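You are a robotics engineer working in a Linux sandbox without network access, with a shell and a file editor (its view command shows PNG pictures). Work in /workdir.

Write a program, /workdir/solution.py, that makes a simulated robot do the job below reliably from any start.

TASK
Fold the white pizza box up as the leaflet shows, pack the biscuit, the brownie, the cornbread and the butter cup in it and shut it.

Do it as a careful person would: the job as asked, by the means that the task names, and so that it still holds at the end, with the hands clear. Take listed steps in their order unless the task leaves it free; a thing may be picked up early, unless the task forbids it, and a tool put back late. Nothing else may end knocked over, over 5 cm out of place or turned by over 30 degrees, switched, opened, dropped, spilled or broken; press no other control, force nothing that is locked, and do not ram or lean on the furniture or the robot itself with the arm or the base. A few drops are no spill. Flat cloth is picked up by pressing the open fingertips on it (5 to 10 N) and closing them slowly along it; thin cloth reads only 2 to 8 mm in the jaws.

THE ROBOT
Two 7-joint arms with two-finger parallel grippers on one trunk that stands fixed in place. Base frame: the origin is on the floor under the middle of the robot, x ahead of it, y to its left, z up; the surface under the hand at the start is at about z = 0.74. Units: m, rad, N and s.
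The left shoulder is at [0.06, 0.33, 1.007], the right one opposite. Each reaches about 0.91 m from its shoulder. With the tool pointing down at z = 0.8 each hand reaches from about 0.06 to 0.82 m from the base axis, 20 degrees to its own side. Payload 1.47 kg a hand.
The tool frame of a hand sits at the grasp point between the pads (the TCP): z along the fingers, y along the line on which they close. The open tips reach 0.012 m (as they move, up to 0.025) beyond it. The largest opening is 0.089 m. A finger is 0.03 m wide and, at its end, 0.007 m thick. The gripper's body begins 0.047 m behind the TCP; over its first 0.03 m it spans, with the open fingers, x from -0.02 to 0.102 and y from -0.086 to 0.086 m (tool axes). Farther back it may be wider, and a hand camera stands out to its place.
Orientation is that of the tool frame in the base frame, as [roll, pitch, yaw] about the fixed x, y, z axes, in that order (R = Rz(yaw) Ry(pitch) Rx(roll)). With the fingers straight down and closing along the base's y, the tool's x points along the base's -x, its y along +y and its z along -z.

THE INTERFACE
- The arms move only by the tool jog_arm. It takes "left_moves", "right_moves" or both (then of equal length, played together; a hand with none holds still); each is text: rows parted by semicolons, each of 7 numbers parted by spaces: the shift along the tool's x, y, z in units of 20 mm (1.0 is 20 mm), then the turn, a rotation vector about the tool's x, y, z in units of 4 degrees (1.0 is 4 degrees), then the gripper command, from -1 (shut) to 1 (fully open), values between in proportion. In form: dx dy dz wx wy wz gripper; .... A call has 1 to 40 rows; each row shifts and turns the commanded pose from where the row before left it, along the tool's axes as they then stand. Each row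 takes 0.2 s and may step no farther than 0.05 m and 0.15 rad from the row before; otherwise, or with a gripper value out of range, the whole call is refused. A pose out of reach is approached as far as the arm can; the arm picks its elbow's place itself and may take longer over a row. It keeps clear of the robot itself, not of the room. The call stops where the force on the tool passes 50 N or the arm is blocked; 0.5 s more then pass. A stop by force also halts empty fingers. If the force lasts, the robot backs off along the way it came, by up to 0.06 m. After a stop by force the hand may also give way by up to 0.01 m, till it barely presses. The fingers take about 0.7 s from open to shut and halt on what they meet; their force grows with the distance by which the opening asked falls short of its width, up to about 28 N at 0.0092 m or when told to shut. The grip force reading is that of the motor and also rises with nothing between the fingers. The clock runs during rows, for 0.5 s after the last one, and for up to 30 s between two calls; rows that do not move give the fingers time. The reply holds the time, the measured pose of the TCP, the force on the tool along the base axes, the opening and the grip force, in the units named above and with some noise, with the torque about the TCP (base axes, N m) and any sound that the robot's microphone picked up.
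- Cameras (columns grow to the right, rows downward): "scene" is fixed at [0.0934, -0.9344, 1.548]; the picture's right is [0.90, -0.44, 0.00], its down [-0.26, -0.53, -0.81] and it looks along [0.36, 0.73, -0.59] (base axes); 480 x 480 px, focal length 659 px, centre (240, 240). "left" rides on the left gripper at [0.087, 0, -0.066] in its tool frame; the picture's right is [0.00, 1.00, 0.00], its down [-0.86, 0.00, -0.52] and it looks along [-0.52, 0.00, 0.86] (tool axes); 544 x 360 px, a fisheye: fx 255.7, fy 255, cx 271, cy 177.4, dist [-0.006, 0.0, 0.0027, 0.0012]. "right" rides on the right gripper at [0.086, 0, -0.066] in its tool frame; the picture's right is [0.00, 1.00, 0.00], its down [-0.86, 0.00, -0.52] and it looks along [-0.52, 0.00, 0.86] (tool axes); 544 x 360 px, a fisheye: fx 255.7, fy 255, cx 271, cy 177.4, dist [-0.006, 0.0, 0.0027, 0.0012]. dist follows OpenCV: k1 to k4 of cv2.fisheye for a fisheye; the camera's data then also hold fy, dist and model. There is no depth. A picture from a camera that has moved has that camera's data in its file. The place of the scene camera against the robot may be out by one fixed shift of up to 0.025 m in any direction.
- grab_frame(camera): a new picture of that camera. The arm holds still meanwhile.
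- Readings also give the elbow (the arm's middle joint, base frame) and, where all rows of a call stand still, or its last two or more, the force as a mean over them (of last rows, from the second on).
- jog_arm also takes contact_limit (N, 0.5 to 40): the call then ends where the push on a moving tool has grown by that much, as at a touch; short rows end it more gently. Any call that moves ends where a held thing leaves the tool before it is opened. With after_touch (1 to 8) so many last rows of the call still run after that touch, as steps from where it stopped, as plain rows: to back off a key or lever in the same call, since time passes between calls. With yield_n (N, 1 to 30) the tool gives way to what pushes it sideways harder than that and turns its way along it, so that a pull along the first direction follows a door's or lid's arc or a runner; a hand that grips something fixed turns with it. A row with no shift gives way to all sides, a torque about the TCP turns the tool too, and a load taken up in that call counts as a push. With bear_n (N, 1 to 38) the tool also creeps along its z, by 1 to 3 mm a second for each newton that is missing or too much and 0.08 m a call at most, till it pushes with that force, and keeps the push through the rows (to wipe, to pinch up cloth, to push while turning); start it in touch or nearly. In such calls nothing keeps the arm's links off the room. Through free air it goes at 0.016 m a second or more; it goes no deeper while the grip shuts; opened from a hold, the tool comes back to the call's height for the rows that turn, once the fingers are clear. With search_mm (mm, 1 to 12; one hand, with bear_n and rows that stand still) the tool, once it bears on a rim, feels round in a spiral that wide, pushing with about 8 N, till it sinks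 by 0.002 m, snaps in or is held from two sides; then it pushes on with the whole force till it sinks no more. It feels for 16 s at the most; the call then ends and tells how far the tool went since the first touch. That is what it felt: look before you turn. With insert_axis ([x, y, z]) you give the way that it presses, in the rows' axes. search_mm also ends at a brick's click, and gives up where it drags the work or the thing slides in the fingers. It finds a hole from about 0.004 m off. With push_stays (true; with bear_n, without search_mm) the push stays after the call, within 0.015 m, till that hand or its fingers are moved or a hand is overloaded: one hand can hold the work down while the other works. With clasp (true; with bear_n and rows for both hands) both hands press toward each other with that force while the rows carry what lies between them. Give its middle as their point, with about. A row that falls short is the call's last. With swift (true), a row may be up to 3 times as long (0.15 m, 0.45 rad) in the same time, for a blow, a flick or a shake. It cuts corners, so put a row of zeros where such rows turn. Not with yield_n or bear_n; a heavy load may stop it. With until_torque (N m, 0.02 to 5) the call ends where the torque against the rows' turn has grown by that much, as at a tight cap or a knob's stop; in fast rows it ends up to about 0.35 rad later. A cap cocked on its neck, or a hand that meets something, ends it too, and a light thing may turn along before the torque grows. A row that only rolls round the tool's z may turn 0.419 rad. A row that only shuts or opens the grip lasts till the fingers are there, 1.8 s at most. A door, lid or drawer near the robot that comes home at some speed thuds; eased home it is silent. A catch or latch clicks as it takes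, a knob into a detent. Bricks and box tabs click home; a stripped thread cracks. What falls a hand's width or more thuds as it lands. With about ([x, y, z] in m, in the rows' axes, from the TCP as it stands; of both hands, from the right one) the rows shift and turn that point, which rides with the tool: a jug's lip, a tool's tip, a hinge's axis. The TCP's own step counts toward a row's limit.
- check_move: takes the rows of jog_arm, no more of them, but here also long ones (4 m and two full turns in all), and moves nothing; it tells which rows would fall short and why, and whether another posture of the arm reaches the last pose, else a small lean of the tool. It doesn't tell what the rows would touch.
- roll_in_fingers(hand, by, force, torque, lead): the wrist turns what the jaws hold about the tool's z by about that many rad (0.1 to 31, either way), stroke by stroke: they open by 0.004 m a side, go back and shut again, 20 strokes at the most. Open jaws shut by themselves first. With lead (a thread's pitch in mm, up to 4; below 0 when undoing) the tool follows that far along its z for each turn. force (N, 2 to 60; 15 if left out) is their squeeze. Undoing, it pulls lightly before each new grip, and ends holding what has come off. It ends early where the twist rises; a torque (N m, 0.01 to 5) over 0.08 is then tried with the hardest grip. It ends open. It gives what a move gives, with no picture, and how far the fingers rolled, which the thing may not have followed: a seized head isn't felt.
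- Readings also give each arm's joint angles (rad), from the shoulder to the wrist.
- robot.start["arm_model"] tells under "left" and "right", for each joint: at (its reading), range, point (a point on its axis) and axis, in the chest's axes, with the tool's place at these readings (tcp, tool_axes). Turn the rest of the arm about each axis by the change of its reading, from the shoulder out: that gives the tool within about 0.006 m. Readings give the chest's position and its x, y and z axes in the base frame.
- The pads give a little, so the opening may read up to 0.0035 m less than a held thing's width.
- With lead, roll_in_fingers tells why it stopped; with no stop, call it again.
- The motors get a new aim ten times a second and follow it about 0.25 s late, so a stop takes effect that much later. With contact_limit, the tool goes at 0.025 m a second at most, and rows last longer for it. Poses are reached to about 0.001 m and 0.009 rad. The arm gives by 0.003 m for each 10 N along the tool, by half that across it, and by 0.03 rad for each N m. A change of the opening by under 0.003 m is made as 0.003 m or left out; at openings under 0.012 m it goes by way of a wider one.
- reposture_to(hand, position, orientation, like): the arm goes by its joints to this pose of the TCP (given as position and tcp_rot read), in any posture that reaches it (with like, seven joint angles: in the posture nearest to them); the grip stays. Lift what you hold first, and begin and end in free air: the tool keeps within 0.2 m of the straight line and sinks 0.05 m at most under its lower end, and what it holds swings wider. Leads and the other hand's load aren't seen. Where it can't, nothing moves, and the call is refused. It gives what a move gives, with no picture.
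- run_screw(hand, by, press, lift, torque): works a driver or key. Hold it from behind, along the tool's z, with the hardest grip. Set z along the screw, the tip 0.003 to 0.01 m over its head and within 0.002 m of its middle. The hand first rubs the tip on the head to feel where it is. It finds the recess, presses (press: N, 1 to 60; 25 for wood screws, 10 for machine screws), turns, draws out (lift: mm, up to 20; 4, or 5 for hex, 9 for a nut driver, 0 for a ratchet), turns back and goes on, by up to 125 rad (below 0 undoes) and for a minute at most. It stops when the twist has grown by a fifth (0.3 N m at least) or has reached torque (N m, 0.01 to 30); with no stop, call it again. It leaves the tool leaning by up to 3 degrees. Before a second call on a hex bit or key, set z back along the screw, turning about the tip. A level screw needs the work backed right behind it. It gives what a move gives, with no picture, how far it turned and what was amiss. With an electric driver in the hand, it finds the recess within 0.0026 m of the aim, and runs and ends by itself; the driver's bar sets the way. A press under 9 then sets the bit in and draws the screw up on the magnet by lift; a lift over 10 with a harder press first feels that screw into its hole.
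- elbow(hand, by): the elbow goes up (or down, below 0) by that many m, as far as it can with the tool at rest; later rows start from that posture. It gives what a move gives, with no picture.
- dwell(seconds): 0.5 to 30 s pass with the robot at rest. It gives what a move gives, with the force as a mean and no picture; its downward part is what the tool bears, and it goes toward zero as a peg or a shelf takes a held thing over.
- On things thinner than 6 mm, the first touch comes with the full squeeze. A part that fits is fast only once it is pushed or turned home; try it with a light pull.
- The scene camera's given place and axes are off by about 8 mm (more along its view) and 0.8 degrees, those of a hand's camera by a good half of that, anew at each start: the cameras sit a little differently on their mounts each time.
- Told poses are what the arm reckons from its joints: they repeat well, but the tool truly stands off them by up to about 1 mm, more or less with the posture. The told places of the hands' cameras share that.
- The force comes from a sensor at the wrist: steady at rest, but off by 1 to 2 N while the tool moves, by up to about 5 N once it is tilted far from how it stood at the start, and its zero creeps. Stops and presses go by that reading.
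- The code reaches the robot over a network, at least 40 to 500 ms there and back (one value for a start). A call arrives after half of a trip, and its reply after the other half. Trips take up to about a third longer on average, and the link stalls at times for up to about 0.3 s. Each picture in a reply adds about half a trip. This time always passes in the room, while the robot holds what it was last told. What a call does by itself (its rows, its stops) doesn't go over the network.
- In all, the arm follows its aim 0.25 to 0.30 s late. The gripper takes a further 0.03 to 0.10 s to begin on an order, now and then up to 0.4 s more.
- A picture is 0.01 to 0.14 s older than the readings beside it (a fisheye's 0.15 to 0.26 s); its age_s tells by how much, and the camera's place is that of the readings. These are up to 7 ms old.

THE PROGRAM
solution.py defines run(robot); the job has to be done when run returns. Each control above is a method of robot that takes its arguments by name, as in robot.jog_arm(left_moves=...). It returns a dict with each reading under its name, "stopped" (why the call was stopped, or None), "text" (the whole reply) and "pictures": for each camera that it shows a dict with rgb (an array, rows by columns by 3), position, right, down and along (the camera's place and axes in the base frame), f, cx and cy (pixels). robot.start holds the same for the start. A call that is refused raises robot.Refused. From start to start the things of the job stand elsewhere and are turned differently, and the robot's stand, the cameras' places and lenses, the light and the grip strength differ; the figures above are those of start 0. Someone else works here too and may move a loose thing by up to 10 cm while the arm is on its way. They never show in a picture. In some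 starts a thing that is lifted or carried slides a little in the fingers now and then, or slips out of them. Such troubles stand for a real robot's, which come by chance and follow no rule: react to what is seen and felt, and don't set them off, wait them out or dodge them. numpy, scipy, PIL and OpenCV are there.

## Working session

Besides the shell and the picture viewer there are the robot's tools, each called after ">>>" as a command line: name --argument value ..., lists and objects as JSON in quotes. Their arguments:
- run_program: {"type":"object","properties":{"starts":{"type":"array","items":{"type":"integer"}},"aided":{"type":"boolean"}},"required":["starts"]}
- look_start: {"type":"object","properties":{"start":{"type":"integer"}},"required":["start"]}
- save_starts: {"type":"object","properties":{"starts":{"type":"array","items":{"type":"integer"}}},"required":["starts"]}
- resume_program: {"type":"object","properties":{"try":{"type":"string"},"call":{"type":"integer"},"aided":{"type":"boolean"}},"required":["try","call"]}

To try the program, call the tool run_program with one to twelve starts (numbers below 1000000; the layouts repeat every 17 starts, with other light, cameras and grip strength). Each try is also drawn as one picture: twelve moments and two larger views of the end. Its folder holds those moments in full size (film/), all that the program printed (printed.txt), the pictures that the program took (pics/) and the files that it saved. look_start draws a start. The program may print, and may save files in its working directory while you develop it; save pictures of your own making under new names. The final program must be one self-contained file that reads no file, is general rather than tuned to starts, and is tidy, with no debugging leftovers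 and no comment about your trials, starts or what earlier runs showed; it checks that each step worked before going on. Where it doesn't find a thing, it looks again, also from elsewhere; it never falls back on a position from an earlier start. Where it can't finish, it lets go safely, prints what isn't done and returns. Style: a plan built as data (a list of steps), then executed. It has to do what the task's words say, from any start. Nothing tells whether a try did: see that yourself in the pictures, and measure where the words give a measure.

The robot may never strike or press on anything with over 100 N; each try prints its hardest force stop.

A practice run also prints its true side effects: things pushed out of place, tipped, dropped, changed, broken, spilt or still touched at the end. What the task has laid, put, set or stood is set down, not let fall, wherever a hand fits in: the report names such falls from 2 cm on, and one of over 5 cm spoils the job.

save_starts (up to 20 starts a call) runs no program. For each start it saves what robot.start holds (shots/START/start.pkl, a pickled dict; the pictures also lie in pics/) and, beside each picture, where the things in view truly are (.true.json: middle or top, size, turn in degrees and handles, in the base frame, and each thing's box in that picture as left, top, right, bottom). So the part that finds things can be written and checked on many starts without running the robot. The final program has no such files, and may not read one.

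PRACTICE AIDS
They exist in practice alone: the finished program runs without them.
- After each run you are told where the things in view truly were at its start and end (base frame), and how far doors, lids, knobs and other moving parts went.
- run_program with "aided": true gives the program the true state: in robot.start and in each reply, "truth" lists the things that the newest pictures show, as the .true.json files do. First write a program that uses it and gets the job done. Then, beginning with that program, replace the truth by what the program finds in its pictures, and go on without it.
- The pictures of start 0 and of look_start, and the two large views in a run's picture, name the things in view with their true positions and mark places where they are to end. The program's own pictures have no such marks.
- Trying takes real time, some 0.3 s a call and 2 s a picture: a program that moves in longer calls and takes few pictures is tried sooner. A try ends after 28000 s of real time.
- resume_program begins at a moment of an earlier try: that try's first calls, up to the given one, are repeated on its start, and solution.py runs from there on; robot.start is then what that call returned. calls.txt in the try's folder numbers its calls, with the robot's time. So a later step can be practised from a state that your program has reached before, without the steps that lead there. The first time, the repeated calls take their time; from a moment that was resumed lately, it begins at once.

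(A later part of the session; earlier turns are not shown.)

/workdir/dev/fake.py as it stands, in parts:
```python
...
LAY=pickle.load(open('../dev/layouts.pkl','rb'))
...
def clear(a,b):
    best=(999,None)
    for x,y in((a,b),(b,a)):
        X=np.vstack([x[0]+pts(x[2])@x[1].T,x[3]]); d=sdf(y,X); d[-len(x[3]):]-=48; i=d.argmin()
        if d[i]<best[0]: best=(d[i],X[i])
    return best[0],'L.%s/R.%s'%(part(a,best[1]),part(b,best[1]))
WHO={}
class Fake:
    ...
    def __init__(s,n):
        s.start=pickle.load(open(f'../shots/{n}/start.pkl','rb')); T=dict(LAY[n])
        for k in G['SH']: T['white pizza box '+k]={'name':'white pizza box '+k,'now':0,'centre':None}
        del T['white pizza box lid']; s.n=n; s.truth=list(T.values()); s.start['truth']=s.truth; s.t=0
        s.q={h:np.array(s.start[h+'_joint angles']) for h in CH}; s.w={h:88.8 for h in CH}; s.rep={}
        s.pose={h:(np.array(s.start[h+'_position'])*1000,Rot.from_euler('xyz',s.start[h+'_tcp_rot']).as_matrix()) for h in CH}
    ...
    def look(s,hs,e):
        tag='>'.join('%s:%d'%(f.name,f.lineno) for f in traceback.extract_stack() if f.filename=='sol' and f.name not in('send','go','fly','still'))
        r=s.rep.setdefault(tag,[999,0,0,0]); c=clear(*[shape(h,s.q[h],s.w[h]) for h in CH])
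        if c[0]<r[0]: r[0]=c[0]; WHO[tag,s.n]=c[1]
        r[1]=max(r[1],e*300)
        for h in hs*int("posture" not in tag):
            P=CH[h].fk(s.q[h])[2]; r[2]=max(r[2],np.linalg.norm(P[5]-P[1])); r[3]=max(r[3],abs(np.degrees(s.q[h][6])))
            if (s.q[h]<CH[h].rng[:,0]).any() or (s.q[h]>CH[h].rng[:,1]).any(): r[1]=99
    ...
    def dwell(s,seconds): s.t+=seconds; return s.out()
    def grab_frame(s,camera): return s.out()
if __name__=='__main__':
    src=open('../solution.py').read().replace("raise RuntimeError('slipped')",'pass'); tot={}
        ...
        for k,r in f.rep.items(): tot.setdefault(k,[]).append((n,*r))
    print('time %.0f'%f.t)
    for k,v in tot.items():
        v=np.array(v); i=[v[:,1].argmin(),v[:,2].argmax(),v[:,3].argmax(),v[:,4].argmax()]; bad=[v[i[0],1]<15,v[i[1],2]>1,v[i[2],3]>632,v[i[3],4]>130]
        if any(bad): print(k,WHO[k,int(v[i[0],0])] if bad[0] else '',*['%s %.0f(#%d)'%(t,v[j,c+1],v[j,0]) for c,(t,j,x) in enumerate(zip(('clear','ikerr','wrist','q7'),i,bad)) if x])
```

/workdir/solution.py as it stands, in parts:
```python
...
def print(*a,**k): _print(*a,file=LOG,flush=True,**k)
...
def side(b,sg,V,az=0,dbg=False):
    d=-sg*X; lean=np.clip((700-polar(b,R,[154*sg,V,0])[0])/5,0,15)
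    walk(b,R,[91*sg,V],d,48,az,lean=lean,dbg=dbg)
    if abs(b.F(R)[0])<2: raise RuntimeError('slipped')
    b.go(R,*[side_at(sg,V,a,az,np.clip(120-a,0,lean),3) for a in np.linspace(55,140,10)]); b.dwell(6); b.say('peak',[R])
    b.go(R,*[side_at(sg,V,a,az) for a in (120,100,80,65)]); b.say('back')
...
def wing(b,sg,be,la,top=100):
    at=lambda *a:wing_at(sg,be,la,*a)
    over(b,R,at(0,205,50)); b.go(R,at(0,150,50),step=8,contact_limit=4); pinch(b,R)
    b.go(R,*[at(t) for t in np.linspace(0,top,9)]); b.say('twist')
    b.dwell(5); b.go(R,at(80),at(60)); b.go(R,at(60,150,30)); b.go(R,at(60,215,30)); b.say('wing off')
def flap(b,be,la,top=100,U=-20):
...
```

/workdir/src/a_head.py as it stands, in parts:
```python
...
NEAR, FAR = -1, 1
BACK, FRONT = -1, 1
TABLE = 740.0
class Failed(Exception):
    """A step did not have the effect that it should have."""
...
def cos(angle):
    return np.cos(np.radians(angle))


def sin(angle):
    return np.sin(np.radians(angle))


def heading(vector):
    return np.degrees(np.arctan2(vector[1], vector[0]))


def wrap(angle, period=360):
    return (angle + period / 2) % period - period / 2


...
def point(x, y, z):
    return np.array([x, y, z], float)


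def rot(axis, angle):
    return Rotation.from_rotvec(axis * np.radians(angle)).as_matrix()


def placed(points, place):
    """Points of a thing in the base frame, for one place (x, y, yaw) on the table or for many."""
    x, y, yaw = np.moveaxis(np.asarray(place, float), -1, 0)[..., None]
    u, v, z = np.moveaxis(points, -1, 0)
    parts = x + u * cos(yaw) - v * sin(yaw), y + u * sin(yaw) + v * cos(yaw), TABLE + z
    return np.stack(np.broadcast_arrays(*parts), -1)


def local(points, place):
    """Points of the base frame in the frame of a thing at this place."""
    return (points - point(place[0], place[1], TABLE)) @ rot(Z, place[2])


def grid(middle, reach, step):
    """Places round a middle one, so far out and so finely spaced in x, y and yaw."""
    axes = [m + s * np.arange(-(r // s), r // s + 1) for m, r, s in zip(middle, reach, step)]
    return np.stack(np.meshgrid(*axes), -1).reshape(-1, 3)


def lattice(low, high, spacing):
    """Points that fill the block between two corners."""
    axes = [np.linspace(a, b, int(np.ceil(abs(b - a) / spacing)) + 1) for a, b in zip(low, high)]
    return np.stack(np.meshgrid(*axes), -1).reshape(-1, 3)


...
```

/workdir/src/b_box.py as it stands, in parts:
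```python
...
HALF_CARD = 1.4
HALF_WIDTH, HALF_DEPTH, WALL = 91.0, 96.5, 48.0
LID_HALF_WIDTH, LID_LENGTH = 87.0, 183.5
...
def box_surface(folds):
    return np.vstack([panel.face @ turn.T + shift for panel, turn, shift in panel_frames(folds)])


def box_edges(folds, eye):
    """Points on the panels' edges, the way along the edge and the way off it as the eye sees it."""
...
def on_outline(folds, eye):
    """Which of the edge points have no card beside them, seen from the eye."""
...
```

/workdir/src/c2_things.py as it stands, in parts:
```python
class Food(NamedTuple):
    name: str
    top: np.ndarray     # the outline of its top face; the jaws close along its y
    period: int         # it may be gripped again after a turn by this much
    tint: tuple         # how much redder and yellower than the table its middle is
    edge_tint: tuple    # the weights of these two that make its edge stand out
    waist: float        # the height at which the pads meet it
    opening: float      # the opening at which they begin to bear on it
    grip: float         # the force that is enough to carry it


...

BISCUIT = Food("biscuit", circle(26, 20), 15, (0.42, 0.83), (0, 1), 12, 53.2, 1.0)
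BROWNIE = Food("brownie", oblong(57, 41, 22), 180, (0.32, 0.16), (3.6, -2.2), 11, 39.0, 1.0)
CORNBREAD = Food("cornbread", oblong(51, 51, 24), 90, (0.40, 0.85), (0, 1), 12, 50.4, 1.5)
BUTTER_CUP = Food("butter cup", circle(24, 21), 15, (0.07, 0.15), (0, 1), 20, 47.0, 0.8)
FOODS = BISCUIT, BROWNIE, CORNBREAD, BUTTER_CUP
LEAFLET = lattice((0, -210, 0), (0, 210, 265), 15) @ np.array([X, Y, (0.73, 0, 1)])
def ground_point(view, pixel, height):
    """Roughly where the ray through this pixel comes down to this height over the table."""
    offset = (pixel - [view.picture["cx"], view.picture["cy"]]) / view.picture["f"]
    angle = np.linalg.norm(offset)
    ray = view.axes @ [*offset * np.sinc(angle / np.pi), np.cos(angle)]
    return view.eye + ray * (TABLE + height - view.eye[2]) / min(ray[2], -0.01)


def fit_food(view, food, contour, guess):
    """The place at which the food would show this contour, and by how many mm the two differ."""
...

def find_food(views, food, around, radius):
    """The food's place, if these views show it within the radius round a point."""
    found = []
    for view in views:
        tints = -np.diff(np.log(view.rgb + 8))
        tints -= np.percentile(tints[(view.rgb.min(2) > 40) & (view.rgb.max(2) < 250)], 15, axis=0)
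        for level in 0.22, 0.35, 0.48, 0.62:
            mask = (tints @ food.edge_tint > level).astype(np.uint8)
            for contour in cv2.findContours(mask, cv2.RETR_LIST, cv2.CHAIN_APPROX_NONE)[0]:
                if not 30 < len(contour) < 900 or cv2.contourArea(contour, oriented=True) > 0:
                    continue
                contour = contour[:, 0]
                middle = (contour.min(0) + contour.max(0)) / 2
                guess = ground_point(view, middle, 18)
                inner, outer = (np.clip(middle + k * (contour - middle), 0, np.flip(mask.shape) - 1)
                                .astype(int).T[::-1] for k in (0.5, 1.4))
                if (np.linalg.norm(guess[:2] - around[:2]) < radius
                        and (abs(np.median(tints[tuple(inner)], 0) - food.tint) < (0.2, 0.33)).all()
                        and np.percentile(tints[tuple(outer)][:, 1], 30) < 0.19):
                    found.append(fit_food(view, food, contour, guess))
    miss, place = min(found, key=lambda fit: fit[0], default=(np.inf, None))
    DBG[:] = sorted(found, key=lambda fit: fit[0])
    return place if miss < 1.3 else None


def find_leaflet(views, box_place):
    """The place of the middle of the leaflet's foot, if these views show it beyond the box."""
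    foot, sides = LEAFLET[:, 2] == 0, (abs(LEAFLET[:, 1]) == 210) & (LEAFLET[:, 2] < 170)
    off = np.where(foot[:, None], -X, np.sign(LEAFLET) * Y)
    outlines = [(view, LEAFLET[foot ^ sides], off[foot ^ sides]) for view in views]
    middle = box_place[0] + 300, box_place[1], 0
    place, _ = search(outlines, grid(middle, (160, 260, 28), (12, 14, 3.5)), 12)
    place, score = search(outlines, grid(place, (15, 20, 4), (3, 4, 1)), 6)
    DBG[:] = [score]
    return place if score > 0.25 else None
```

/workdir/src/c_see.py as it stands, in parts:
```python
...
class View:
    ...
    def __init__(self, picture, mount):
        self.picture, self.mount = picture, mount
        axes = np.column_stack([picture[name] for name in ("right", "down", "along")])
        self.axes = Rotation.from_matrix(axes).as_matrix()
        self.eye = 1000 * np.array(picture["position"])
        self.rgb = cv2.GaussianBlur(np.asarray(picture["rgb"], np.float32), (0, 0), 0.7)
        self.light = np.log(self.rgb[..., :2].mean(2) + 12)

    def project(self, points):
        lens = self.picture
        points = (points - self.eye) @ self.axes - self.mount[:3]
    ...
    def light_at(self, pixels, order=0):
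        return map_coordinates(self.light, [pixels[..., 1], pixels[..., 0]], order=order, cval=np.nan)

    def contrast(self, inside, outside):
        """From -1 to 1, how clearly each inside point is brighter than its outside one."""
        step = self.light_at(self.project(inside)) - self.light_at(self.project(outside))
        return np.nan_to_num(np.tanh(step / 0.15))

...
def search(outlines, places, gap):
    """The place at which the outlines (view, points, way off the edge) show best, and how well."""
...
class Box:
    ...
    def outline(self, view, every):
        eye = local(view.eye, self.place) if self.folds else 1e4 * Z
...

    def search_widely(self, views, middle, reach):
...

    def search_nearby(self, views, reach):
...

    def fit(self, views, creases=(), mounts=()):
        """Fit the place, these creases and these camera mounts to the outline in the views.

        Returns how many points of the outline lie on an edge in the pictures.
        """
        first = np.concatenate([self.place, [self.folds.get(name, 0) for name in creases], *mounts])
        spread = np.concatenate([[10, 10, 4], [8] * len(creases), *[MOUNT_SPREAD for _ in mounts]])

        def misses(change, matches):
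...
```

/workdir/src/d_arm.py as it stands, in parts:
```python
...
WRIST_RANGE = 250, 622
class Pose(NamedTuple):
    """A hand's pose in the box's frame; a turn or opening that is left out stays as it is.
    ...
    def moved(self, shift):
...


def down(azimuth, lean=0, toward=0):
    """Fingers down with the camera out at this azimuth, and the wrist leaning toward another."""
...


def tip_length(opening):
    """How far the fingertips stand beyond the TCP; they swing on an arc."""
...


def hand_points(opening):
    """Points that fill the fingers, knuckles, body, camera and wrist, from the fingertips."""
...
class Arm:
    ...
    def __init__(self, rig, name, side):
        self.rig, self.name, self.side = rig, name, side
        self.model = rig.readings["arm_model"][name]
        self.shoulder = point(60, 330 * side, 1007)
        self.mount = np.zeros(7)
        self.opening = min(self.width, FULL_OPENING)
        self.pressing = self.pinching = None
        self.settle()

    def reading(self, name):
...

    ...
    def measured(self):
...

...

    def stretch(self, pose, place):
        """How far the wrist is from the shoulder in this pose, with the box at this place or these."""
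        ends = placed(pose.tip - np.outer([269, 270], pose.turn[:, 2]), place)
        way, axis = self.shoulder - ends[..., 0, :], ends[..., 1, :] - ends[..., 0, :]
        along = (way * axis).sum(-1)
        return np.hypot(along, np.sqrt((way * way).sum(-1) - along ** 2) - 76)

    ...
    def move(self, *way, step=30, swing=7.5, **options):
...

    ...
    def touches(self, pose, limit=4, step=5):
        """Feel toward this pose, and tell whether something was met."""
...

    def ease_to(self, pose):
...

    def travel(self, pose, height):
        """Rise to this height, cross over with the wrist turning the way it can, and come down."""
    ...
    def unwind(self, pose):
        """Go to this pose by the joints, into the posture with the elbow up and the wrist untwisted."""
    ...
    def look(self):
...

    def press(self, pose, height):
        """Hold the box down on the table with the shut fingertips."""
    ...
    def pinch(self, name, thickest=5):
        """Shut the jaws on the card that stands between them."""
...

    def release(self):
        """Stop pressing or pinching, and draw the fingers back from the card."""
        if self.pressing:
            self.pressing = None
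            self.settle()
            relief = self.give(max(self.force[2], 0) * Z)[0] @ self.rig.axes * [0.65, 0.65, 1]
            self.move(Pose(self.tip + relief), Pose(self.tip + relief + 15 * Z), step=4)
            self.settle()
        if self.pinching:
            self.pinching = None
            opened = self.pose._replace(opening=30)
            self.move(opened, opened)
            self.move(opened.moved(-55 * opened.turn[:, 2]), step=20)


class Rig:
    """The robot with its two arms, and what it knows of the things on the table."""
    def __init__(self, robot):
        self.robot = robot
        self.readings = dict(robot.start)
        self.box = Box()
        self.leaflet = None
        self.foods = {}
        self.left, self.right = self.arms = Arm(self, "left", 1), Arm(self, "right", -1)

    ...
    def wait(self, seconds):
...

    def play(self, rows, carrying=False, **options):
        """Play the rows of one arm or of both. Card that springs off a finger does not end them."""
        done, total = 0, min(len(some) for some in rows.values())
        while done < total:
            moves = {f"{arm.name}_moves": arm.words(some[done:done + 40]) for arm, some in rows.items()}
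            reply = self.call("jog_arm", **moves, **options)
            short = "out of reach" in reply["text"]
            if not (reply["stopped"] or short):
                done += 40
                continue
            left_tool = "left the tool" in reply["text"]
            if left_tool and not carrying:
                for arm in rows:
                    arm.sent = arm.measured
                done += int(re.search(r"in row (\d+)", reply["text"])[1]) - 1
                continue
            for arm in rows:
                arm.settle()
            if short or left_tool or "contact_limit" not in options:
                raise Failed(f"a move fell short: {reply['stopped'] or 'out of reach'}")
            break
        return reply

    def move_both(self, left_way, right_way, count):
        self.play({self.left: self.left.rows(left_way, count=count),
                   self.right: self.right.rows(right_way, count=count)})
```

```bash
cd /workdir && for r in 026 027 032 033 034 035 036 040 041 042 043; do echo "--$r"; awk '/^def main/{f=1} f' runs/${r}_start0/solution.py | cut -c1-260; done; grep -v '^walk' runs/035_start0/log.txt | cut -c1-170; grep -E '^(ear|peak|back)' runs/026_start0/log.txt | cut -c1-170
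```

```text
--026
def main(b):
    b.track(); b.go(R,side_at(1,-20,65,0)); part1(b)
--027
def main(b):
    b.track(); part2(b)
--032
def main(b):
    b.w[R]=0; b.track(); roll(b,10); b.go(L,(b.tip(L,True),None,30)); b.say('open'); b.go(L,b.tip(L,True)+70*Z); b.snap('scene','right','left'); b.say('free')
--033
def main(b):
    b.w[R]=0; b.track(); roll(b,10); b.go(L,(b.tip(L,True),None,30)); b.say('open'); b.go(L,b.tip(L,True)+70*Z); b.snap('scene','right','left'); b.say('free')
--034
def main(b):
    b.w[R]=0; b.track(); roll(b,10); b.go(L,(b.tip(L,True),None,30)); b.say('open'); b.go(L,b.tip(L,True)+70*Z); b.snap('scene','right','left'); b.say('free')
--035
def main(b):
    b.track()
    ear(b,L,1,1,60,115); ear(b,L,-1,1,60,115); b.track()
    front(b); sidehold(b); b.track(); roll(b,10); b.go(L,(b.tip(L,True),None,30)); b.say('open'); b.go(L,b.tip(L,True)+70*Z); b.snap('scene','right','left'); b.say('free')
--036
def main(b):
    b.w[R]=0; b.track(); seat(b); b.go(R,(b.tip(R,True),None,30)); b.go(R,b.tip(R,True)+[0,-25,75]); b.fly(R,[-60,-250,120],0,w=0); b.track(); fronthold(b)
    b.go(L,[0,143,16],step=8); b.track(); b.say('moved'); lidup(b)
--040
def main(b):
    b.w[L]=0; b.track(); be,la=lidup(b); wing(b,1,be,la); flap(b,*lidnow(b))
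    b.go(L,([0,93,18],None,30)); b.go(L,([-55,93,18],down(0,20,180))); pinch(b,L); b.track(); close1(b); close2(b)
--041
def main(b):
    b.w[L]=0; b.track(); be,la=lidnow(b); wing(b,1,be,la); flap(b,*lidnow(b))
    b.go(L,([0,93,18],None,30)); b.go(L,([-55,93,18],down(0,20,180))); pinch(b,L); b.track(); close1(b); close2(b)
--042
def main(b):
    b.w[L]=0; b.track(); close1(b); close2(b)
--043
def main(b):
    b.w[L]=0; b.track(); close1(b); close2(b)
ear t=158 L[49.6 91.9 10.8] F[-0.2  0.7  0.2] box [0. 0. 1.] 0 t0 rs=76.1 ls=82.7 rfe=-1.3 lfe=113.3 rbe=91.2 lbe=89.0
ear t=163 L[ 80.3 134.1  75.7] F[-0.1  0.1 -0.4] box [0. 0. 1.] 0 t0 ls=72.3 lfe=62.4
ear t=173 L[-48.9  91.3  10.6] F[0.1 0.7 0.1] box [0. 0. 1.] 0 t0 rs=82.6 rfe=114.7
ear t=178 L[-78.1 131.5  75.8] F[ 0.   0.  -0.1] box [0. 0. 1.] 0 t0 rs=66.2 rfe=60.5
up t=208 L[-51.4 106.   81.9] F[ 0.6  1.9 -0.4] R[ -0.8 -28.1   3.5] F[ 0.8  0.3 30.9] box [-0.9 -2.   1. ] 0 t0 rfe=89.4 lfe=89.1 fw=88.4 wt=6.8 iw=6.1
off t=209 L[-50.7 180.   81.6] F[ 0.   0.  -0.4] R[ -0.8 -28.1   3.5] F[ 0.4 -0.3 31.4] box [-0.9 -2.   1. ] 0 t0 rfe=67.6 lfe=69.8 fw=47.9 wt=1.4 iw=1.4
letgo t=212 R[ -2.1 -26.4  14.6] F[ 0.   0.  -0.4] box [-1.9 -2.1  2. ] 0 t0 
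pinch 2.8 24.9 t=222 R[-90.7 -10.7  15. ] F[-0.5 -0.3  3.1] box [1. 0. 2.] 0 t0 rs=90.0 rfe=86.7 lfe=66.4 fw=42.9
level t=232 L[ 9.6 66.5 58.8] F[-0.7  5.8  6.6] box [ 1.1 -2.   1. ] -1 t0 ls=80.8 rfe=90.2 lfe=109.3 fw=90.7 wt=63.5 iw=12.3
level2 t=237 L[ 9.4 64.1 50.5] F[0.5 2.9 5.7] box [ 1.1 -2.   1. ] -1 t0 ls=89.3 lfe=104.9 wt=84.5 iw=9.8
back t=239 L[ 9.  72.7 71. ] F[-0.   0.5 -0.1] box [0. 0. 2.] 0 t0 ls=82.2 rfe=89.2 lfe=88.3 fw=83.0 wt=61.2 iw=4.0
opened t=241 L[ 9.4 93.2 63.8] F[0.  0.  1.1] box [-0.  1.  1.] 0 t0 fw=80.2 wt=64.9
a0 t=243 L[ 8.5 82.2 45.4] F[ 1.2 -0.2  2.6] box [-0.  1.  2.] 0 t0 ls=86.3 lfe=97.2 fw=85.5 wt=80.3 iw=9.0
a t=245 L[ 8.3 79.5 32.8] F[ 0.9 -0.2  2.7] box [-0.  1.  2.] 0 t0 ls=91.2 fw=89.8 wt=95.1
b t=246 L[ 7.7 77.1 25.2] F[0.6 0.2 4.5] box [-0.  1.  2.] 0 t0 ls=90.1 lfe=89.7 wt=98.1 iw=17.7
down t=248 L[ 9.4 75.9  7.5] F[-1.   1.7  4. ] box [-0.  1.  2.] 0 t0 iw=29.6
half t=250 L[ 9.4 85.3  4. ] F[ 1.4  0.5 -0.2] box [-0.  1.  2.] 0 t0 fw=88.7 wt=96.9 iw=59.3
shut 9.2 t=253 L[ 9.9 93.7  4.2] F[-1.6  0.9  4.5] box [0. 0. 2.] 0 t0 ls=88.4 fw=90.0 wt=72.3 iw=107.9
open t=254 L[ 9.  93.3  3.3] F[0.4 0.6 1.3] R[-92.  -10.2  13.7] F[-0.7 -0.3  0.7] box [-0.  1.  2.] 0 t0 wt=76.4 iw=102.5
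free t=257 L[ 7.7 92.3 72.7] F[ 0.2 -0.2 -0.3] R[-91.7 -10.2  13.7] F[-0.3 -0.3  1.1] box [-0.  1.  2.] 0 t0 wt=77.8 iw=101.2
ear t=111 R[ 65.5 -61.1  10.9] F[-0.5 -0.   0.3] box [0. 0. 1.] 0 t0 rs=78.9 ls=72.9 rfe=-1.3 lfe=-1.3 rbe=-1.4 lbe=156.5
ear t=117 R[  65.8 -125.7   73.6] F[ 0.  -0.2  0.3] box [0. 0. 1.] 0 t0 rs=78.9 ls=72.9 rfe=-1.3 lfe=-1.3 lbe=89.0
ear t=128 R[-63.1 -62.    9.3] F[ 0.3 -0.2  0.3] box [0. 0. 1.] 0 t0 rs=76.1 ls=72.9 rfe=-1.3 lfe=-1.3 rbe=158.8 lbe=89.0
ear t=133 R[ -66.  -125.7   74.7] F[ 0.1 -0.1  0.3] box [0. 0. 1.] 0 t0 rs=76.1 ls=72.9 rfe=-1.3 rbe=91.2 lbe=89.0
ear t=157 L[65.1 61.5 10.5] F[-0.6 -0.   0.2] box [0. 0. 1.] 0 t0 rs=76.1 ls=74.4 rfe=-1.3 lfe=155.8 rbe=91.2 lbe=89.0
ear t=163 L[ 66.5 125.8  75.6] F[-0.1 -0.  -0.2] box [0. 0. 1.] 0 t0 rs=76.1 ls=74.4 lfe=88.6 rbe=91.3 lbe=89.0
ear t=172 L[-63.2  60.8  10.4] F[ 0.5  0.4 -0.2] box [0. 0. 1.] 0 t0 rs=77.4 ls=74.4 rfe=159.0 lfe=88.6 rbe=91.2 lbe=89.0
ear t=177 L[-66.3 125.3  75.6] F[ 0.   0.  -0.3] box [0. 0. 1.] 0 t0 rs=77.3 ls=74.4 rfe=89.6 lfe=88.6 rbe=91.2 lbe=89.0
```

```bash
cd /workdir && grep -A4 '^def part1' runs/026_start0/solution.py; grep -E '^(hold|letgo)' runs/026_start0/log.txt runs/027_start0/log.txt | cut -c1-170; grep -A4 '^def front(' runs/035_start0/solution.py; grep '^walk' runs/035_start0/log.txt | cut -c1-170; for n in 1 4 12; do grep -v posture runs/022_start$n/log.txt | cut -c1-120 | awk 'NR<=13'; done; grep '^walk' runs/027_start0/log.txt | cut -c1-170
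```

```text
def part1(b):
    ear(b,R,1,-1,-60); b.fly(R,[-100,-150,80],-60,z=75); ear(b,R,-1,-1,-60)
    b.fly(R,[0,-50,14],-30,30,-120,z=80); b.hold(R,25); b.letgo(L); b.track()
    b.fly(L,[0,130,80],60,z=80); ear(b,L,1,1,60); ear(b,L,-1,1,60); b.snap('scene','right')
def part2(b):
runs/026_start0/log.txt:hold [ 4.7  2.4 10. ] t=142 R[ -0.1 -49.8   3.7] F[ 3.9  1.  24.6] box [0. 0. 1.] 0 t0 rs=76.3 ls=72.9 rfe=-1.3 lfe=-1.3 rbe=91.0 lbe=89.0
runs/026_start0/log.txt:letgo t=145 L[-30.8  21.3  12.1] F[-0.4 -0.  -1.1] box [0. 0. 1.] 0 t0 rs=76.3 ls=72.9 rfe=-1.3 lfe=-1.3 rbe=91.1 lbe=89.0
runs/027_start0/log.txt:letgo t=181 R[ -0.5 -49.7  16.4] F[ 0.2  0.1 -0.4] box [0. 0. 2.] 0 t0 rs=77.3 ls=74.4 rfe=89.6 lfe=88.6 rbe=91.2 lbe=89.0
runs/027_start0/log.txt:hold [ 4.7  2.3 10. ] t=188 R[  1.  -25.5   3.3] F[ 4.8  2.4 28.4] box [0. 0. 1.] 0 t0 rs=77.3 ls=74.4 rfe=89.6 lfe=88.6 rbe=91.2 lbe=89.0
def front(b,U=-50,dbg=False):
    walk(b,L,[U,96.5],-Y,100,-90,P=6,lean=15,w=20,top=70,fz=lambda a:np.interp(a,[0,5,15,45],[-1.5,0.5,1.5,1]),dbg=dbg)
    front2(b,U)
def front2(b,U=-50):
    b.go(L,*[([U,96.5+97*cs(a)+14,97*sn(a)-14],down(-90,10,90),20) for a in (75,85,93)]); b.dwell(5); b.say('up'); b.go(L,b.tip(L,True)+75*Y); b.say('off')
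walk t=201 L[-50.2 141.2  85.6] F[0.4 2.1 0.2] box [-0.9 -2.   1. ] 0 t0 ls=69.4 rfe=76.5 lfe=77.9 fw=62.7 wt=9.5 iw=8.4
hold [ 1.9 -3.4 10. ] t=22 L[-20.7  25.5  10.6] F[-0.7  0.1 26.6] box [-0.2 -1.   1. ] 1 t0 
lean0 0.0 az 161.51894570789187
touch t=29 R[-163.2  -10.5    0.1] F[-0.1 -0.1  0.2] box [0. 0. 1.] 0 t0 
[  86.5  -22.1  -87.7  159.1  -47.6   30.9 -132.8]
pre t=31 R[-154.2   -9.7    1.3] F[-8.5 -0.1 -0.3] box [0. 0. 1.] 0 t0 rs=1.0
bear t=33 R[-150.   -10.3    1.1] F[-10.5  -2.5   0.7] box [4.6 2.  1. ] 1 t0 
lifted t=37 R[-103.6  -10.1   27.2] F[-0.   0.3  0.3] box [12.3  4.3  1. ] 2 t0 
dwell t=38 R[-104.  -10.   27.] F[-0.   0.3  0.3] box [12.3  4.3  1. ] 2 t0 
still t=39 R[-104.  -10.   27.] F[-0.1  0.3  0.3] box [12.3  4.3  1. ] 2 t0 
off t=40 L[-14.2  30.2  10.6] F[ 3.6  3.9 26.9] R[-119.    -9.5   26.5] F[-0.   0.3  0.3] box [12.3  4.3  1. ] 2 t0 
lean0 0.0 az 162.65802788981975
   !! ['stopped in row 8 (right hand): the force on the tool passed its limit at 69 N (the readings are from after the s
 t=43 L[ 2.2 34.9 11.1] F[4.4 1.2 1.7] R[-27.3  -1.5  63. ] F[-7.1 -1.   2.2] box [22.2  5.4  1. ] 0 t0 
hold [ 2.4 -2.3 10. ] t=24 L[-20.4  25.8   9.5] F[-0.1  0.6 25.7] box [-0.1 -1.   1. ] 0 t0 
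lean0 0.0 az 170.94719150483084
touch t=32 R[-163.    -9.2    0.6] F[ 0.4 -0.2 -0.1] box [0. 0. 1.] 0 t0 
[ 123.5  -36.4 -114.1  133.8  -52.5   42.8 -129. ]
pre t=35 R[-153.6  -10.8    1.4] F[-9.4 -1.1  0.3] box [0. 0. 1.] 0 t0 
bear t=36 R[-150.6  -11.5    1.4] F[-12.   -2.5   3.2] box [3.2 1.7 1. ] 0 t0 
lifted t=40 R[-63.3 -10.3  35. ] F[-3.9 -0.9  0.4] box [4.2 1.6 1. ] 1 t0 
dwell t=42 R[-63.4 -10.4  35.1] F[-3.9 -0.8  0.3] box [4.2 1.6 1. ] 1 t0 
still t=43 R[-63.4 -10.4  35.1] F[-3.9 -0.8  0.3] box [4.2 1.6 1. ] 1 t0 
off t=45 L[-17.7  27.8   9.6] F[ 1.8  0.6 26.3] R[-78.2 -10.3  35.4] F[-0.  -0.2 -0.1] box [4.2 1.6 1. ] 1 t0 
lean0 -11.855104209039284 az 168.21050520317948
   !! ['stopped in row 7 (right hand): the force on the tool passed its limit at 74 N (the readings are from after the s
 t=48 L[ 6.2 41.3 10.3] F[-0.8 -1.2  4.3] R[-12.2   6.6  64.5] F[-0.   0.6 -0.2] box [39.3 16.3  2. ] -2 t0 
hold [ 4.4 -2.7 10. ] t=22 L[-20.7  25.2   9.3] F[ 4.3 -2.5 25.4] box [0. 0. 1.] 0 t0 
lean0 0.0 az 180
touch t=29 R[-162.7   -9.9   -3.4] F[ 0.2  0.3 -0.1] box [0. 0. 1.] 0 t0 
[  88.7   -0.6  -42.5  159.6   -0.7   20.9 -125.1]
pre t=32 R[-154.5   -9.7    1.2] F[-7.5 -1.5  0. ] box [0. 0. 1.] 0 t0 
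bear t=34 R[-153.2  -10.3    1.2] F[-12.8  -1.1   1.4] box [2.  0.3 1. ] 1 t0 
lifted t=38 R[-122.9   -7.5   23.9] F[0.1 0.4 0.1] box [7.6 3.1 1. ] 3 t0 
dwell t=39 R[-123.2   -7.5   23.8] F[0.2 0.3 0.1] box [7.6 3.1 1. ] 3 t0 
still t=40 R[-123.2   -7.5   23.8] F[-0.   0.2  0. ] box [7.6 3.1 1. ] 3 t0 
off t=42 L[-18.5  27.8   9.1] F[ 5.2  0.6 26.6] R[-138.   -8.   24.] F[ 0.  -0.1  0.1] box [7.6 3.1 1. ] 3 t0 
lean0 0.0 az 180
   !! ['stopped in row 7 (right hand): the force on the tool passed its limit at 51 N (the readings are from after the s
 t=44 L[-22.6  28.2  10.3] F[1.9 0.2 1.6] R[-53.7  -3.7  70.7] F[-2.5  0.3  0.7] box [1.8 2.2 1. ] 0 t0 
walk t=200 L[-47.5 216.4   0.6] F[ 0.1 10.7  2.5] box [0. 0. 1.] 0 t0 rs=77.3 ls=74.4 rfe=89.6 lfe=88.6 rbe=91.2 lbe=89.0
walk t=202 L[-47.7 215.1   3.4] F[-0.2  8.6 -0.1] box [-1. -1.  1.] 0 t0 rs=77.3 ls=74.4 rfe=89.6 lfe=88.6 rbe=91.2 lbe=89.0 fw=1.9 wt=1.2 iw=0.9
walk t=204 L[-50.8 215.3   3.4] F[0.2 9.4 0.4] box [-1. -1.  1.] 0 t0 rs=77.3 ls=74.4 rfe=89.6 lfe=88.6 rbe=91.2 lbe=89.0 fw=1.8 wt=1.3 iw=1.1
walk t=207 L[-48.2 207.3  17.6] F[-2.5  8.9  0.8] box [-1. -1.  1.] 0 t0 rs=77.3 ls=74.4 rfe=89.6 lfe=88.6 rbe=91.2 lbe=89.0 fw=6.9 wt=9.1 iw=8.4
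walk t=208 L[-48.6 198.4  35.8] F[0.5 5.3 0.3] box [-1. -1.  1.] 0 t0 rs=77.3 ls=74.4 rfe=89.6 lfe=88.6 rbe=91.2 lbe=89.0 fw=15.1 wt=12.6 iw=11.5
walk t=210 L[-49.  188.7  51.5] F[ 1.5  3.2 -0.5] box [-1. -1.  1.] 0 t0 rs=77.3 ls=74.4 rfe=89.6 lfe=88.6 rbe=91.2 lbe=89.0 fw=25.7 wt=12.6 iw=11.5
walk t=212 L[-49.2 174.9  66. ] F[ 0.8  2.5 -0.2] box [-1. -1.  1.] 0 t0 rs=77.3 ls=74.4 rfe=89.6 lfe=88.6 rbe=91.2 lbe=89.0 fw=38.1 wt=11.5 iw=10.4
walk t=214 L[-49.9 158.3  77.6] F[ 0.9  1.6 -0.9] box [-1. -1.  1.] 0 t0 rs=77.3 ls=74.4 rfe=89.6 lfe=88.6 rbe=91.2 lbe=89.0 fw=51.4 wt=9.9 iw=8.9
walk t=216 L[-50.2 140.3  86. ] F[-0.1  1.6 -0.5] box [-1. -1.  1.] 0 t0 rs=77.3 ls=74.4 rfe=89.6 lfe=88.6 rbe=91.2 lbe=89.0 fw=64.5 wt=8.3 iw=7.3
```

```bash
cd /workdir && python3 - <<'E'
s=open('src/c2_things.py').read()
s=s.replace("    waist: float        # the height at which the pads meet it\n","").replace("the opening at which they begin","the opening at which the pads begin")
s=s.replace(", 12, 53.2",", 53.2").replace(", 11, 39.0",", 39.0").replace(", 12, 50.4",", 50.4").replace(", 20, 47.0",", 47.0")
s=s.replace('''        tints = -np.diff(np.log(view.rgb + 8))
        tints -= np.percentile(tints[(view.rgb.min(2) > 40) & (view.rgb.max(2) < 250)], 15, axis=0)
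''','').replace("(tints @ food","(view.tints @ food")
s=s.replace('''                inner, outer = (np.clip(middle + k * (contour - middle), 0, np.flip(mask.shape) - 1)
                                .astype(int).T[::-1] for k in (0.5, 1.4))''','''                inner, outer = (view.tint_at(middle + k * (contour - middle)) for k in (0.5, 1.4))''')
s=s.replace("tints[tuple(inner)]","inner").replace("tints[tuple(outer)]","outer")
s+='''def find_clutter(view, box_place):
    """Points over whatever coloured things stand beyond the lid's end of the blank."""
    points = placed(lattice((-300, -560, 12), (250, -340, 12), 12), (*box_place[:2], 0))
    pixels = view.project(points)
    points = points[np.isfinite(view.light_at(pixels)) & (view.tint_at(pixels)[:, 1] > 0.5)]
    return np.vstack([points + height * Z for height in (-10, 10, 30, 45)])


'''
open('src/c2_things.py','w').write(s)
s=open('src/c_see.py').read()
s=s.replace('''        self.rgb = cv2.GaussianBlur(np.asarray(picture["rgb"], np.float32), (0, 0), 0.7)
        self.light = np.log(self.rgb[..., :2].mean(2) + 12)
''','''        rgb = cv2.GaussianBlur(np.asarray(picture["rgb"], np.float32), (0, 0), 0.7)
        self.light = np.log(rgb[..., :2].mean(2) + 12)
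        tints = -np.diff(np.log(rgb + 8))
        self.tints = tints - np.percentile(tints[(rgb.min(2) > 40) & (rgb.max(2) < 250)], 15, axis=0)
''').replace('''    def contrast(self''','''    def tint_at(self, pixels):
        """How much redder and yellower than the grey table these pixels are."""
        rows, columns = np.clip(np.round(pixels[:, ::-1]), 0, np.subtract(self.light.shape, 1)).T
        return self.tints[rows.astype(int), columns.astype(int)]

    def contrast(self''')
s=s.replace('''    def fit(self, views''','''    def search_fold(self, views, name, angles):
        def score(angle):
            self.folds[name] = angle
            outlines = [self.outline(view, 1) for view in views]
            return search(outlines, self.place[None], 4)[1] * sum(len(line[1]) for line in outlines)

        self.folds[name] = max(angles, key=score)

    def fit(self, views''')
open('src/c_see.py','w').write(s)
s=open('src/d_arm.py').read()
s=s.replace("self.pressing = self.pinching = None","self.pressing = self.pinching = self.load = None")
s=s.replace("def play(self, rows, carrying=False, **options)","def play(self, rows, **options)").replace("if left_tool and not carrying:","if left_tool and not any(arm.lost_load() for arm in rows):")
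s=s.replace("        self.leaflet = None\n","        self.first_place = self.fixtures = self.free_spots = None\n")
s=s.replace('''    def release(self):
        """Stop pressing or pinching, and draw the fingers back from the card."""
''','''    def lost_load(self):
        """Whether the food that was gripped is now neither felt nor seen between the fingers."""
        if not self.load or self.reading("grasp_force") > 0.5:
            return False
        food, pose = self.load
        view = self.look()
        top = (0.85 * food.top - [0, 0, pose.tip[2] + 2]) @ down(0) + [0, 0, tip_length(self.opening)]
        tints = view.tint_at(view.project(top @ self.measured[1].T + self.measured[0]))
        if self.reading("grasp_force") < 0.5 and np.mean(tints @ food.edge_tint > 0.45) < 0.3:
            self.load = None
        return not self.load

    def set_down(self, pose):
        """Carry the food to this pose, stand it there and draw the fingers back."""
        self.travel(pose.moved(10 * Z), pose.tip[2] + 68)
        if self.lost_load():
            raise Failed("the food slipped out of the fingers")
        self.move(pose, step=2.5)
        self.load = None
        opened = pose._replace(opening=self.opening + 9)
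        self.move(opened, opened, opened)
        self.move(opened.moved(-25 * pose.turn[:, 2]), step=8)

    def release(self):
        """Put back what the hand carries, or stop pressing or pinching, and draw the fingers back."""
        if self.load:
            self.set_down(self.load[1])
''')
s+='''    def locate(self, *arms, loose=None):
        """Find the box anew from where these hands are; loose is a crease of unknown angle."""
        box, views = self.box, [arm.look() for arm in arms]
        place, folds = box.place, dict(box.folds)
        if loose:
            box.search_fold(views, loose, range(0, 110, 2))
        score = box.search_nearby(views, (12, 12, 4))
        if score < 0.25:
            score = box.search_widely(views, place, (120, 120, 45))
        count = box.fit(views, list(box.folds))
        LOG(self, views, place, folds, score, count)
        if score < 0.2 or count < 40:
            box.place, box.folds = place, folds
            raise Failed("the box is not to be seen")

    def obstacles(self, without=None, box=False):
        """The leaflet, the clutter, the foods and, if asked for, the box as a tree of points."""
        parts = [placed(food.top * [1, 1, k], place) for food in FOODS for k in (0.1, 1)
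                 for place in [self.foods[food.name]] if food is not without]
        if box:
            points = box_surface(self.box.folds)
            parts.append(placed(points[points[:, 2] > 5], self.box.place))
        return cKDTree(np.vstack([self.fixtures, *parts]))


'''
s=s.replace("count=count)})\n\n\n    def locate","count=count)})\n\n    def locate")
s=s.replace('''    def stretch(self, pose, place):
        """How far the wrist is from the shoulder in this pose, with the box at this place or these."""''','''    def strain(self, pose, place):
        """By how much this pose is out of the wrist's easy range, with the box at this place or these."""''').replace('''        return np.hypot(along, np.sqrt((way * way).sum(-1) - along ** 2) - 76)''','''        stretch = np.hypot(along, np.sqrt((way * way).sum(-1) - along ** 2) - 76)
        return abs(stretch - np.clip(stretch, *WRIST_RANGE))''')
open('src/d_arm.py','w').write(s)
E
cat > src/e_tray.py <<'E'
# ----------------------------------------------------------------------------------- looking round

def search_table(rig, foods):
    """Look for these foods from one place after another, till each has been seen."""
    missing = list(foods)
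    for shift in (-60, 290), (-180, 260), (30, 330), (-80, 120), (-60, 420), (-200, 100), (40, 180):
        spot = point(*np.minimum(rig.first_place[:2] + shift, (620, 420)), TABLE + 190)
        rig.left.travel(Pose(local(spot, rig.box.place), rig.axes.T @ down(75), 0), 190)
        view = rig.left.look()
        for food in missing:
            rig.foods[food.name] = find_food(view, food, rig.first_place + 150 * Y, 520)
        missing = [food for food in missing if rig.foods[food.name] is None]
        if not missing:
            return
    raise Failed(f"the {missing[0].name} is not to be seen")


def survey(rig):
    """Find the blank, learn from it how the cameras sit, and find the leaflet and the foods."""
    box, left, right = rig.box, rig.left, rig.right
    for spot in None, (520, -250), (500, 0), (620, -120):
        if spot:
            right.unwind(Pose(local(point(*spot, TABLE + 280), box.place), rig.axes.T @ down(0)))
        views = [left.look(), right.look()]
        if box.search_widely(views, (550, -130, 0), (220, 300, 60)) > 0.3:
            break
    else:
        raise Failed("the blank is not to be seen")
    x, y = min(box.place[0], 590), box.place[1]

    def over(dx, dy, z, azimuth):
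        return Pose(local(point(x + dx, y + dy, TABLE + z), box.place), rig.axes.T @ down(azimuth), 0)

    left.move(Pose(local(point(400, 380, TABLE + 280), box.place), opening=0))
    right.move(Pose(right.pose.tip, opening=0))
    right.unwind(over(50, -110, 210, 10))
    views.append(right.look())
    right.travel(over(0, -230, 190, -80), 190)
    views.append(right.look())
    left.unwind(over(-50, 170, 190, 70))
    views.append(left.look())
    count = box.fit(views, mounts=[left.mount, right.mount])
    LOG(rig, views, box.place, {}, 0, count)
    if count < 600:
        raise Failed("the views of the blank do not agree")
    leaflet = find_leaflet(views, box.place)
    if leaflet is None:
        raise Failed("the leaflet is not to be seen")
    rig.first_place = box.place
    rig.fixtures = np.vstack([placed(LEAFLET, leaflet), find_clutter(views[2], box.place)])
    search_table(rig, FOODS)
    on_table = np.array([box.place, *rig.foods.values()]) * [1, 1, 0]
    rig.free_spots = lattice(on_table.min(0), on_table.max(0), 30) + TABLE * Z


def crowding(obstacles, points, place, gap):
    """By how much these points of the box's frame come nearer to an obstacle than the gap."""
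    distances = obstacles.query(placed(points, place), distance_upper_bound=gap)[0]
    return np.maximum(gap - distances.min(-1), 0)


def hand_at(pose):
    return pose.tip + hand_points(pose.opening) @ pose.turn.T


# -------------------------------------------------------------------------------- folding the tray

LEFT_PRESS = {NEAR: Pose(point(35, 35, 0), down(10, 30, 90), 0),
              FAR: Pose(point(-30, 20, 0), down(10, 30, 90), 0)}
RIGHT_PRESS = Pose(point(0, -28, 0), down(-10, 25, -100), 0)
SIDE_PINCH = Pose(point(-HALF_WIDTH, -10, 14), down(90, 20, -90), 45)
FRONT_SPOTS = -50, 50, 0


class Lift(NamedTuple):
    """How two fingertips raise the free edge of a flat panel.

    Both push the edge toward its crease. One rolls up and takes the edge along by friction, then
    the other, still on the table, takes it over on its flank and carries it up the arc.
    """
    crease: np.ndarray
    inward: np.ndarray
    azimuth: float
    length: float
    opening: float
    push: float
    support: tuple
    top: float

    def edge(self, angle):
        return self.crease + self.length * (sin(angle) * Z - cos(angle) * self.inward)

    def pose(self, angle, finger, swivel, roll=0, flank=0, lean=0, push=0):
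        across = np.cross(Z, self.inward)
        aside = finger * (self.opening / 2 + 3) * across
        turn = rot(across, -lean) @ rot(Z, swivel) @ rot(self.inward, roll)
        force = push * self.push * self.inward + np.interp(angle, *self.support) * Z
        tip = self.edge(angle) + aside - turn @ (15 * self.inward + aside + flank * Z)
        return Pose(tip, turn @ down(self.azimuth), self.opening, force if push else None)

    @property
    def start(self):
        return self.pose(0, 1, -5).moved(-7 * self.inward)

    def way(self, lean):
        first = np.degrees(6 / self.length)
        roll = np.degrees(5.4 / (self.opening + 6))
        way = [self.pose(first * k, 1, -5, roll * k, push=1) for k in (1 / 3, 2 / 3, 1)]
        way.append(self.pose(first, 1, 0, roll, push=1))
        for angle in np.linspace(first, self.top, 13):
            way.append(self.pose(angle, -1, np.interp(angle / first, (2, 3), (5, 0)),
                                 np.interp(angle / first, (1, 2), (roll, 0)), 5.4,
                                 min(lean, (angle - first) * self.length / 39),
                                 np.interp(angle, (first, 15, 25, 45), (1, 1.25, 1.25, 0.8))))
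        return way


def side_lift(side):
    return Lift(point(side * HALF_WIDTH, -25 + 5 * side, 0), -side * X, 0, WALL, 40, 9,
                ((0, 8, 15, 45), (-1.5, 1.5, 2.5, 1.5)), 45)


def front_lift(u):
    return Lift(point(u, HALF_DEPTH, 0), -Y, -90, 102 if u else 98.5, 20, 8.5,
                ((0, 5, 15, 45), (-1.5, 0.5, 1.5, 1)), 70)


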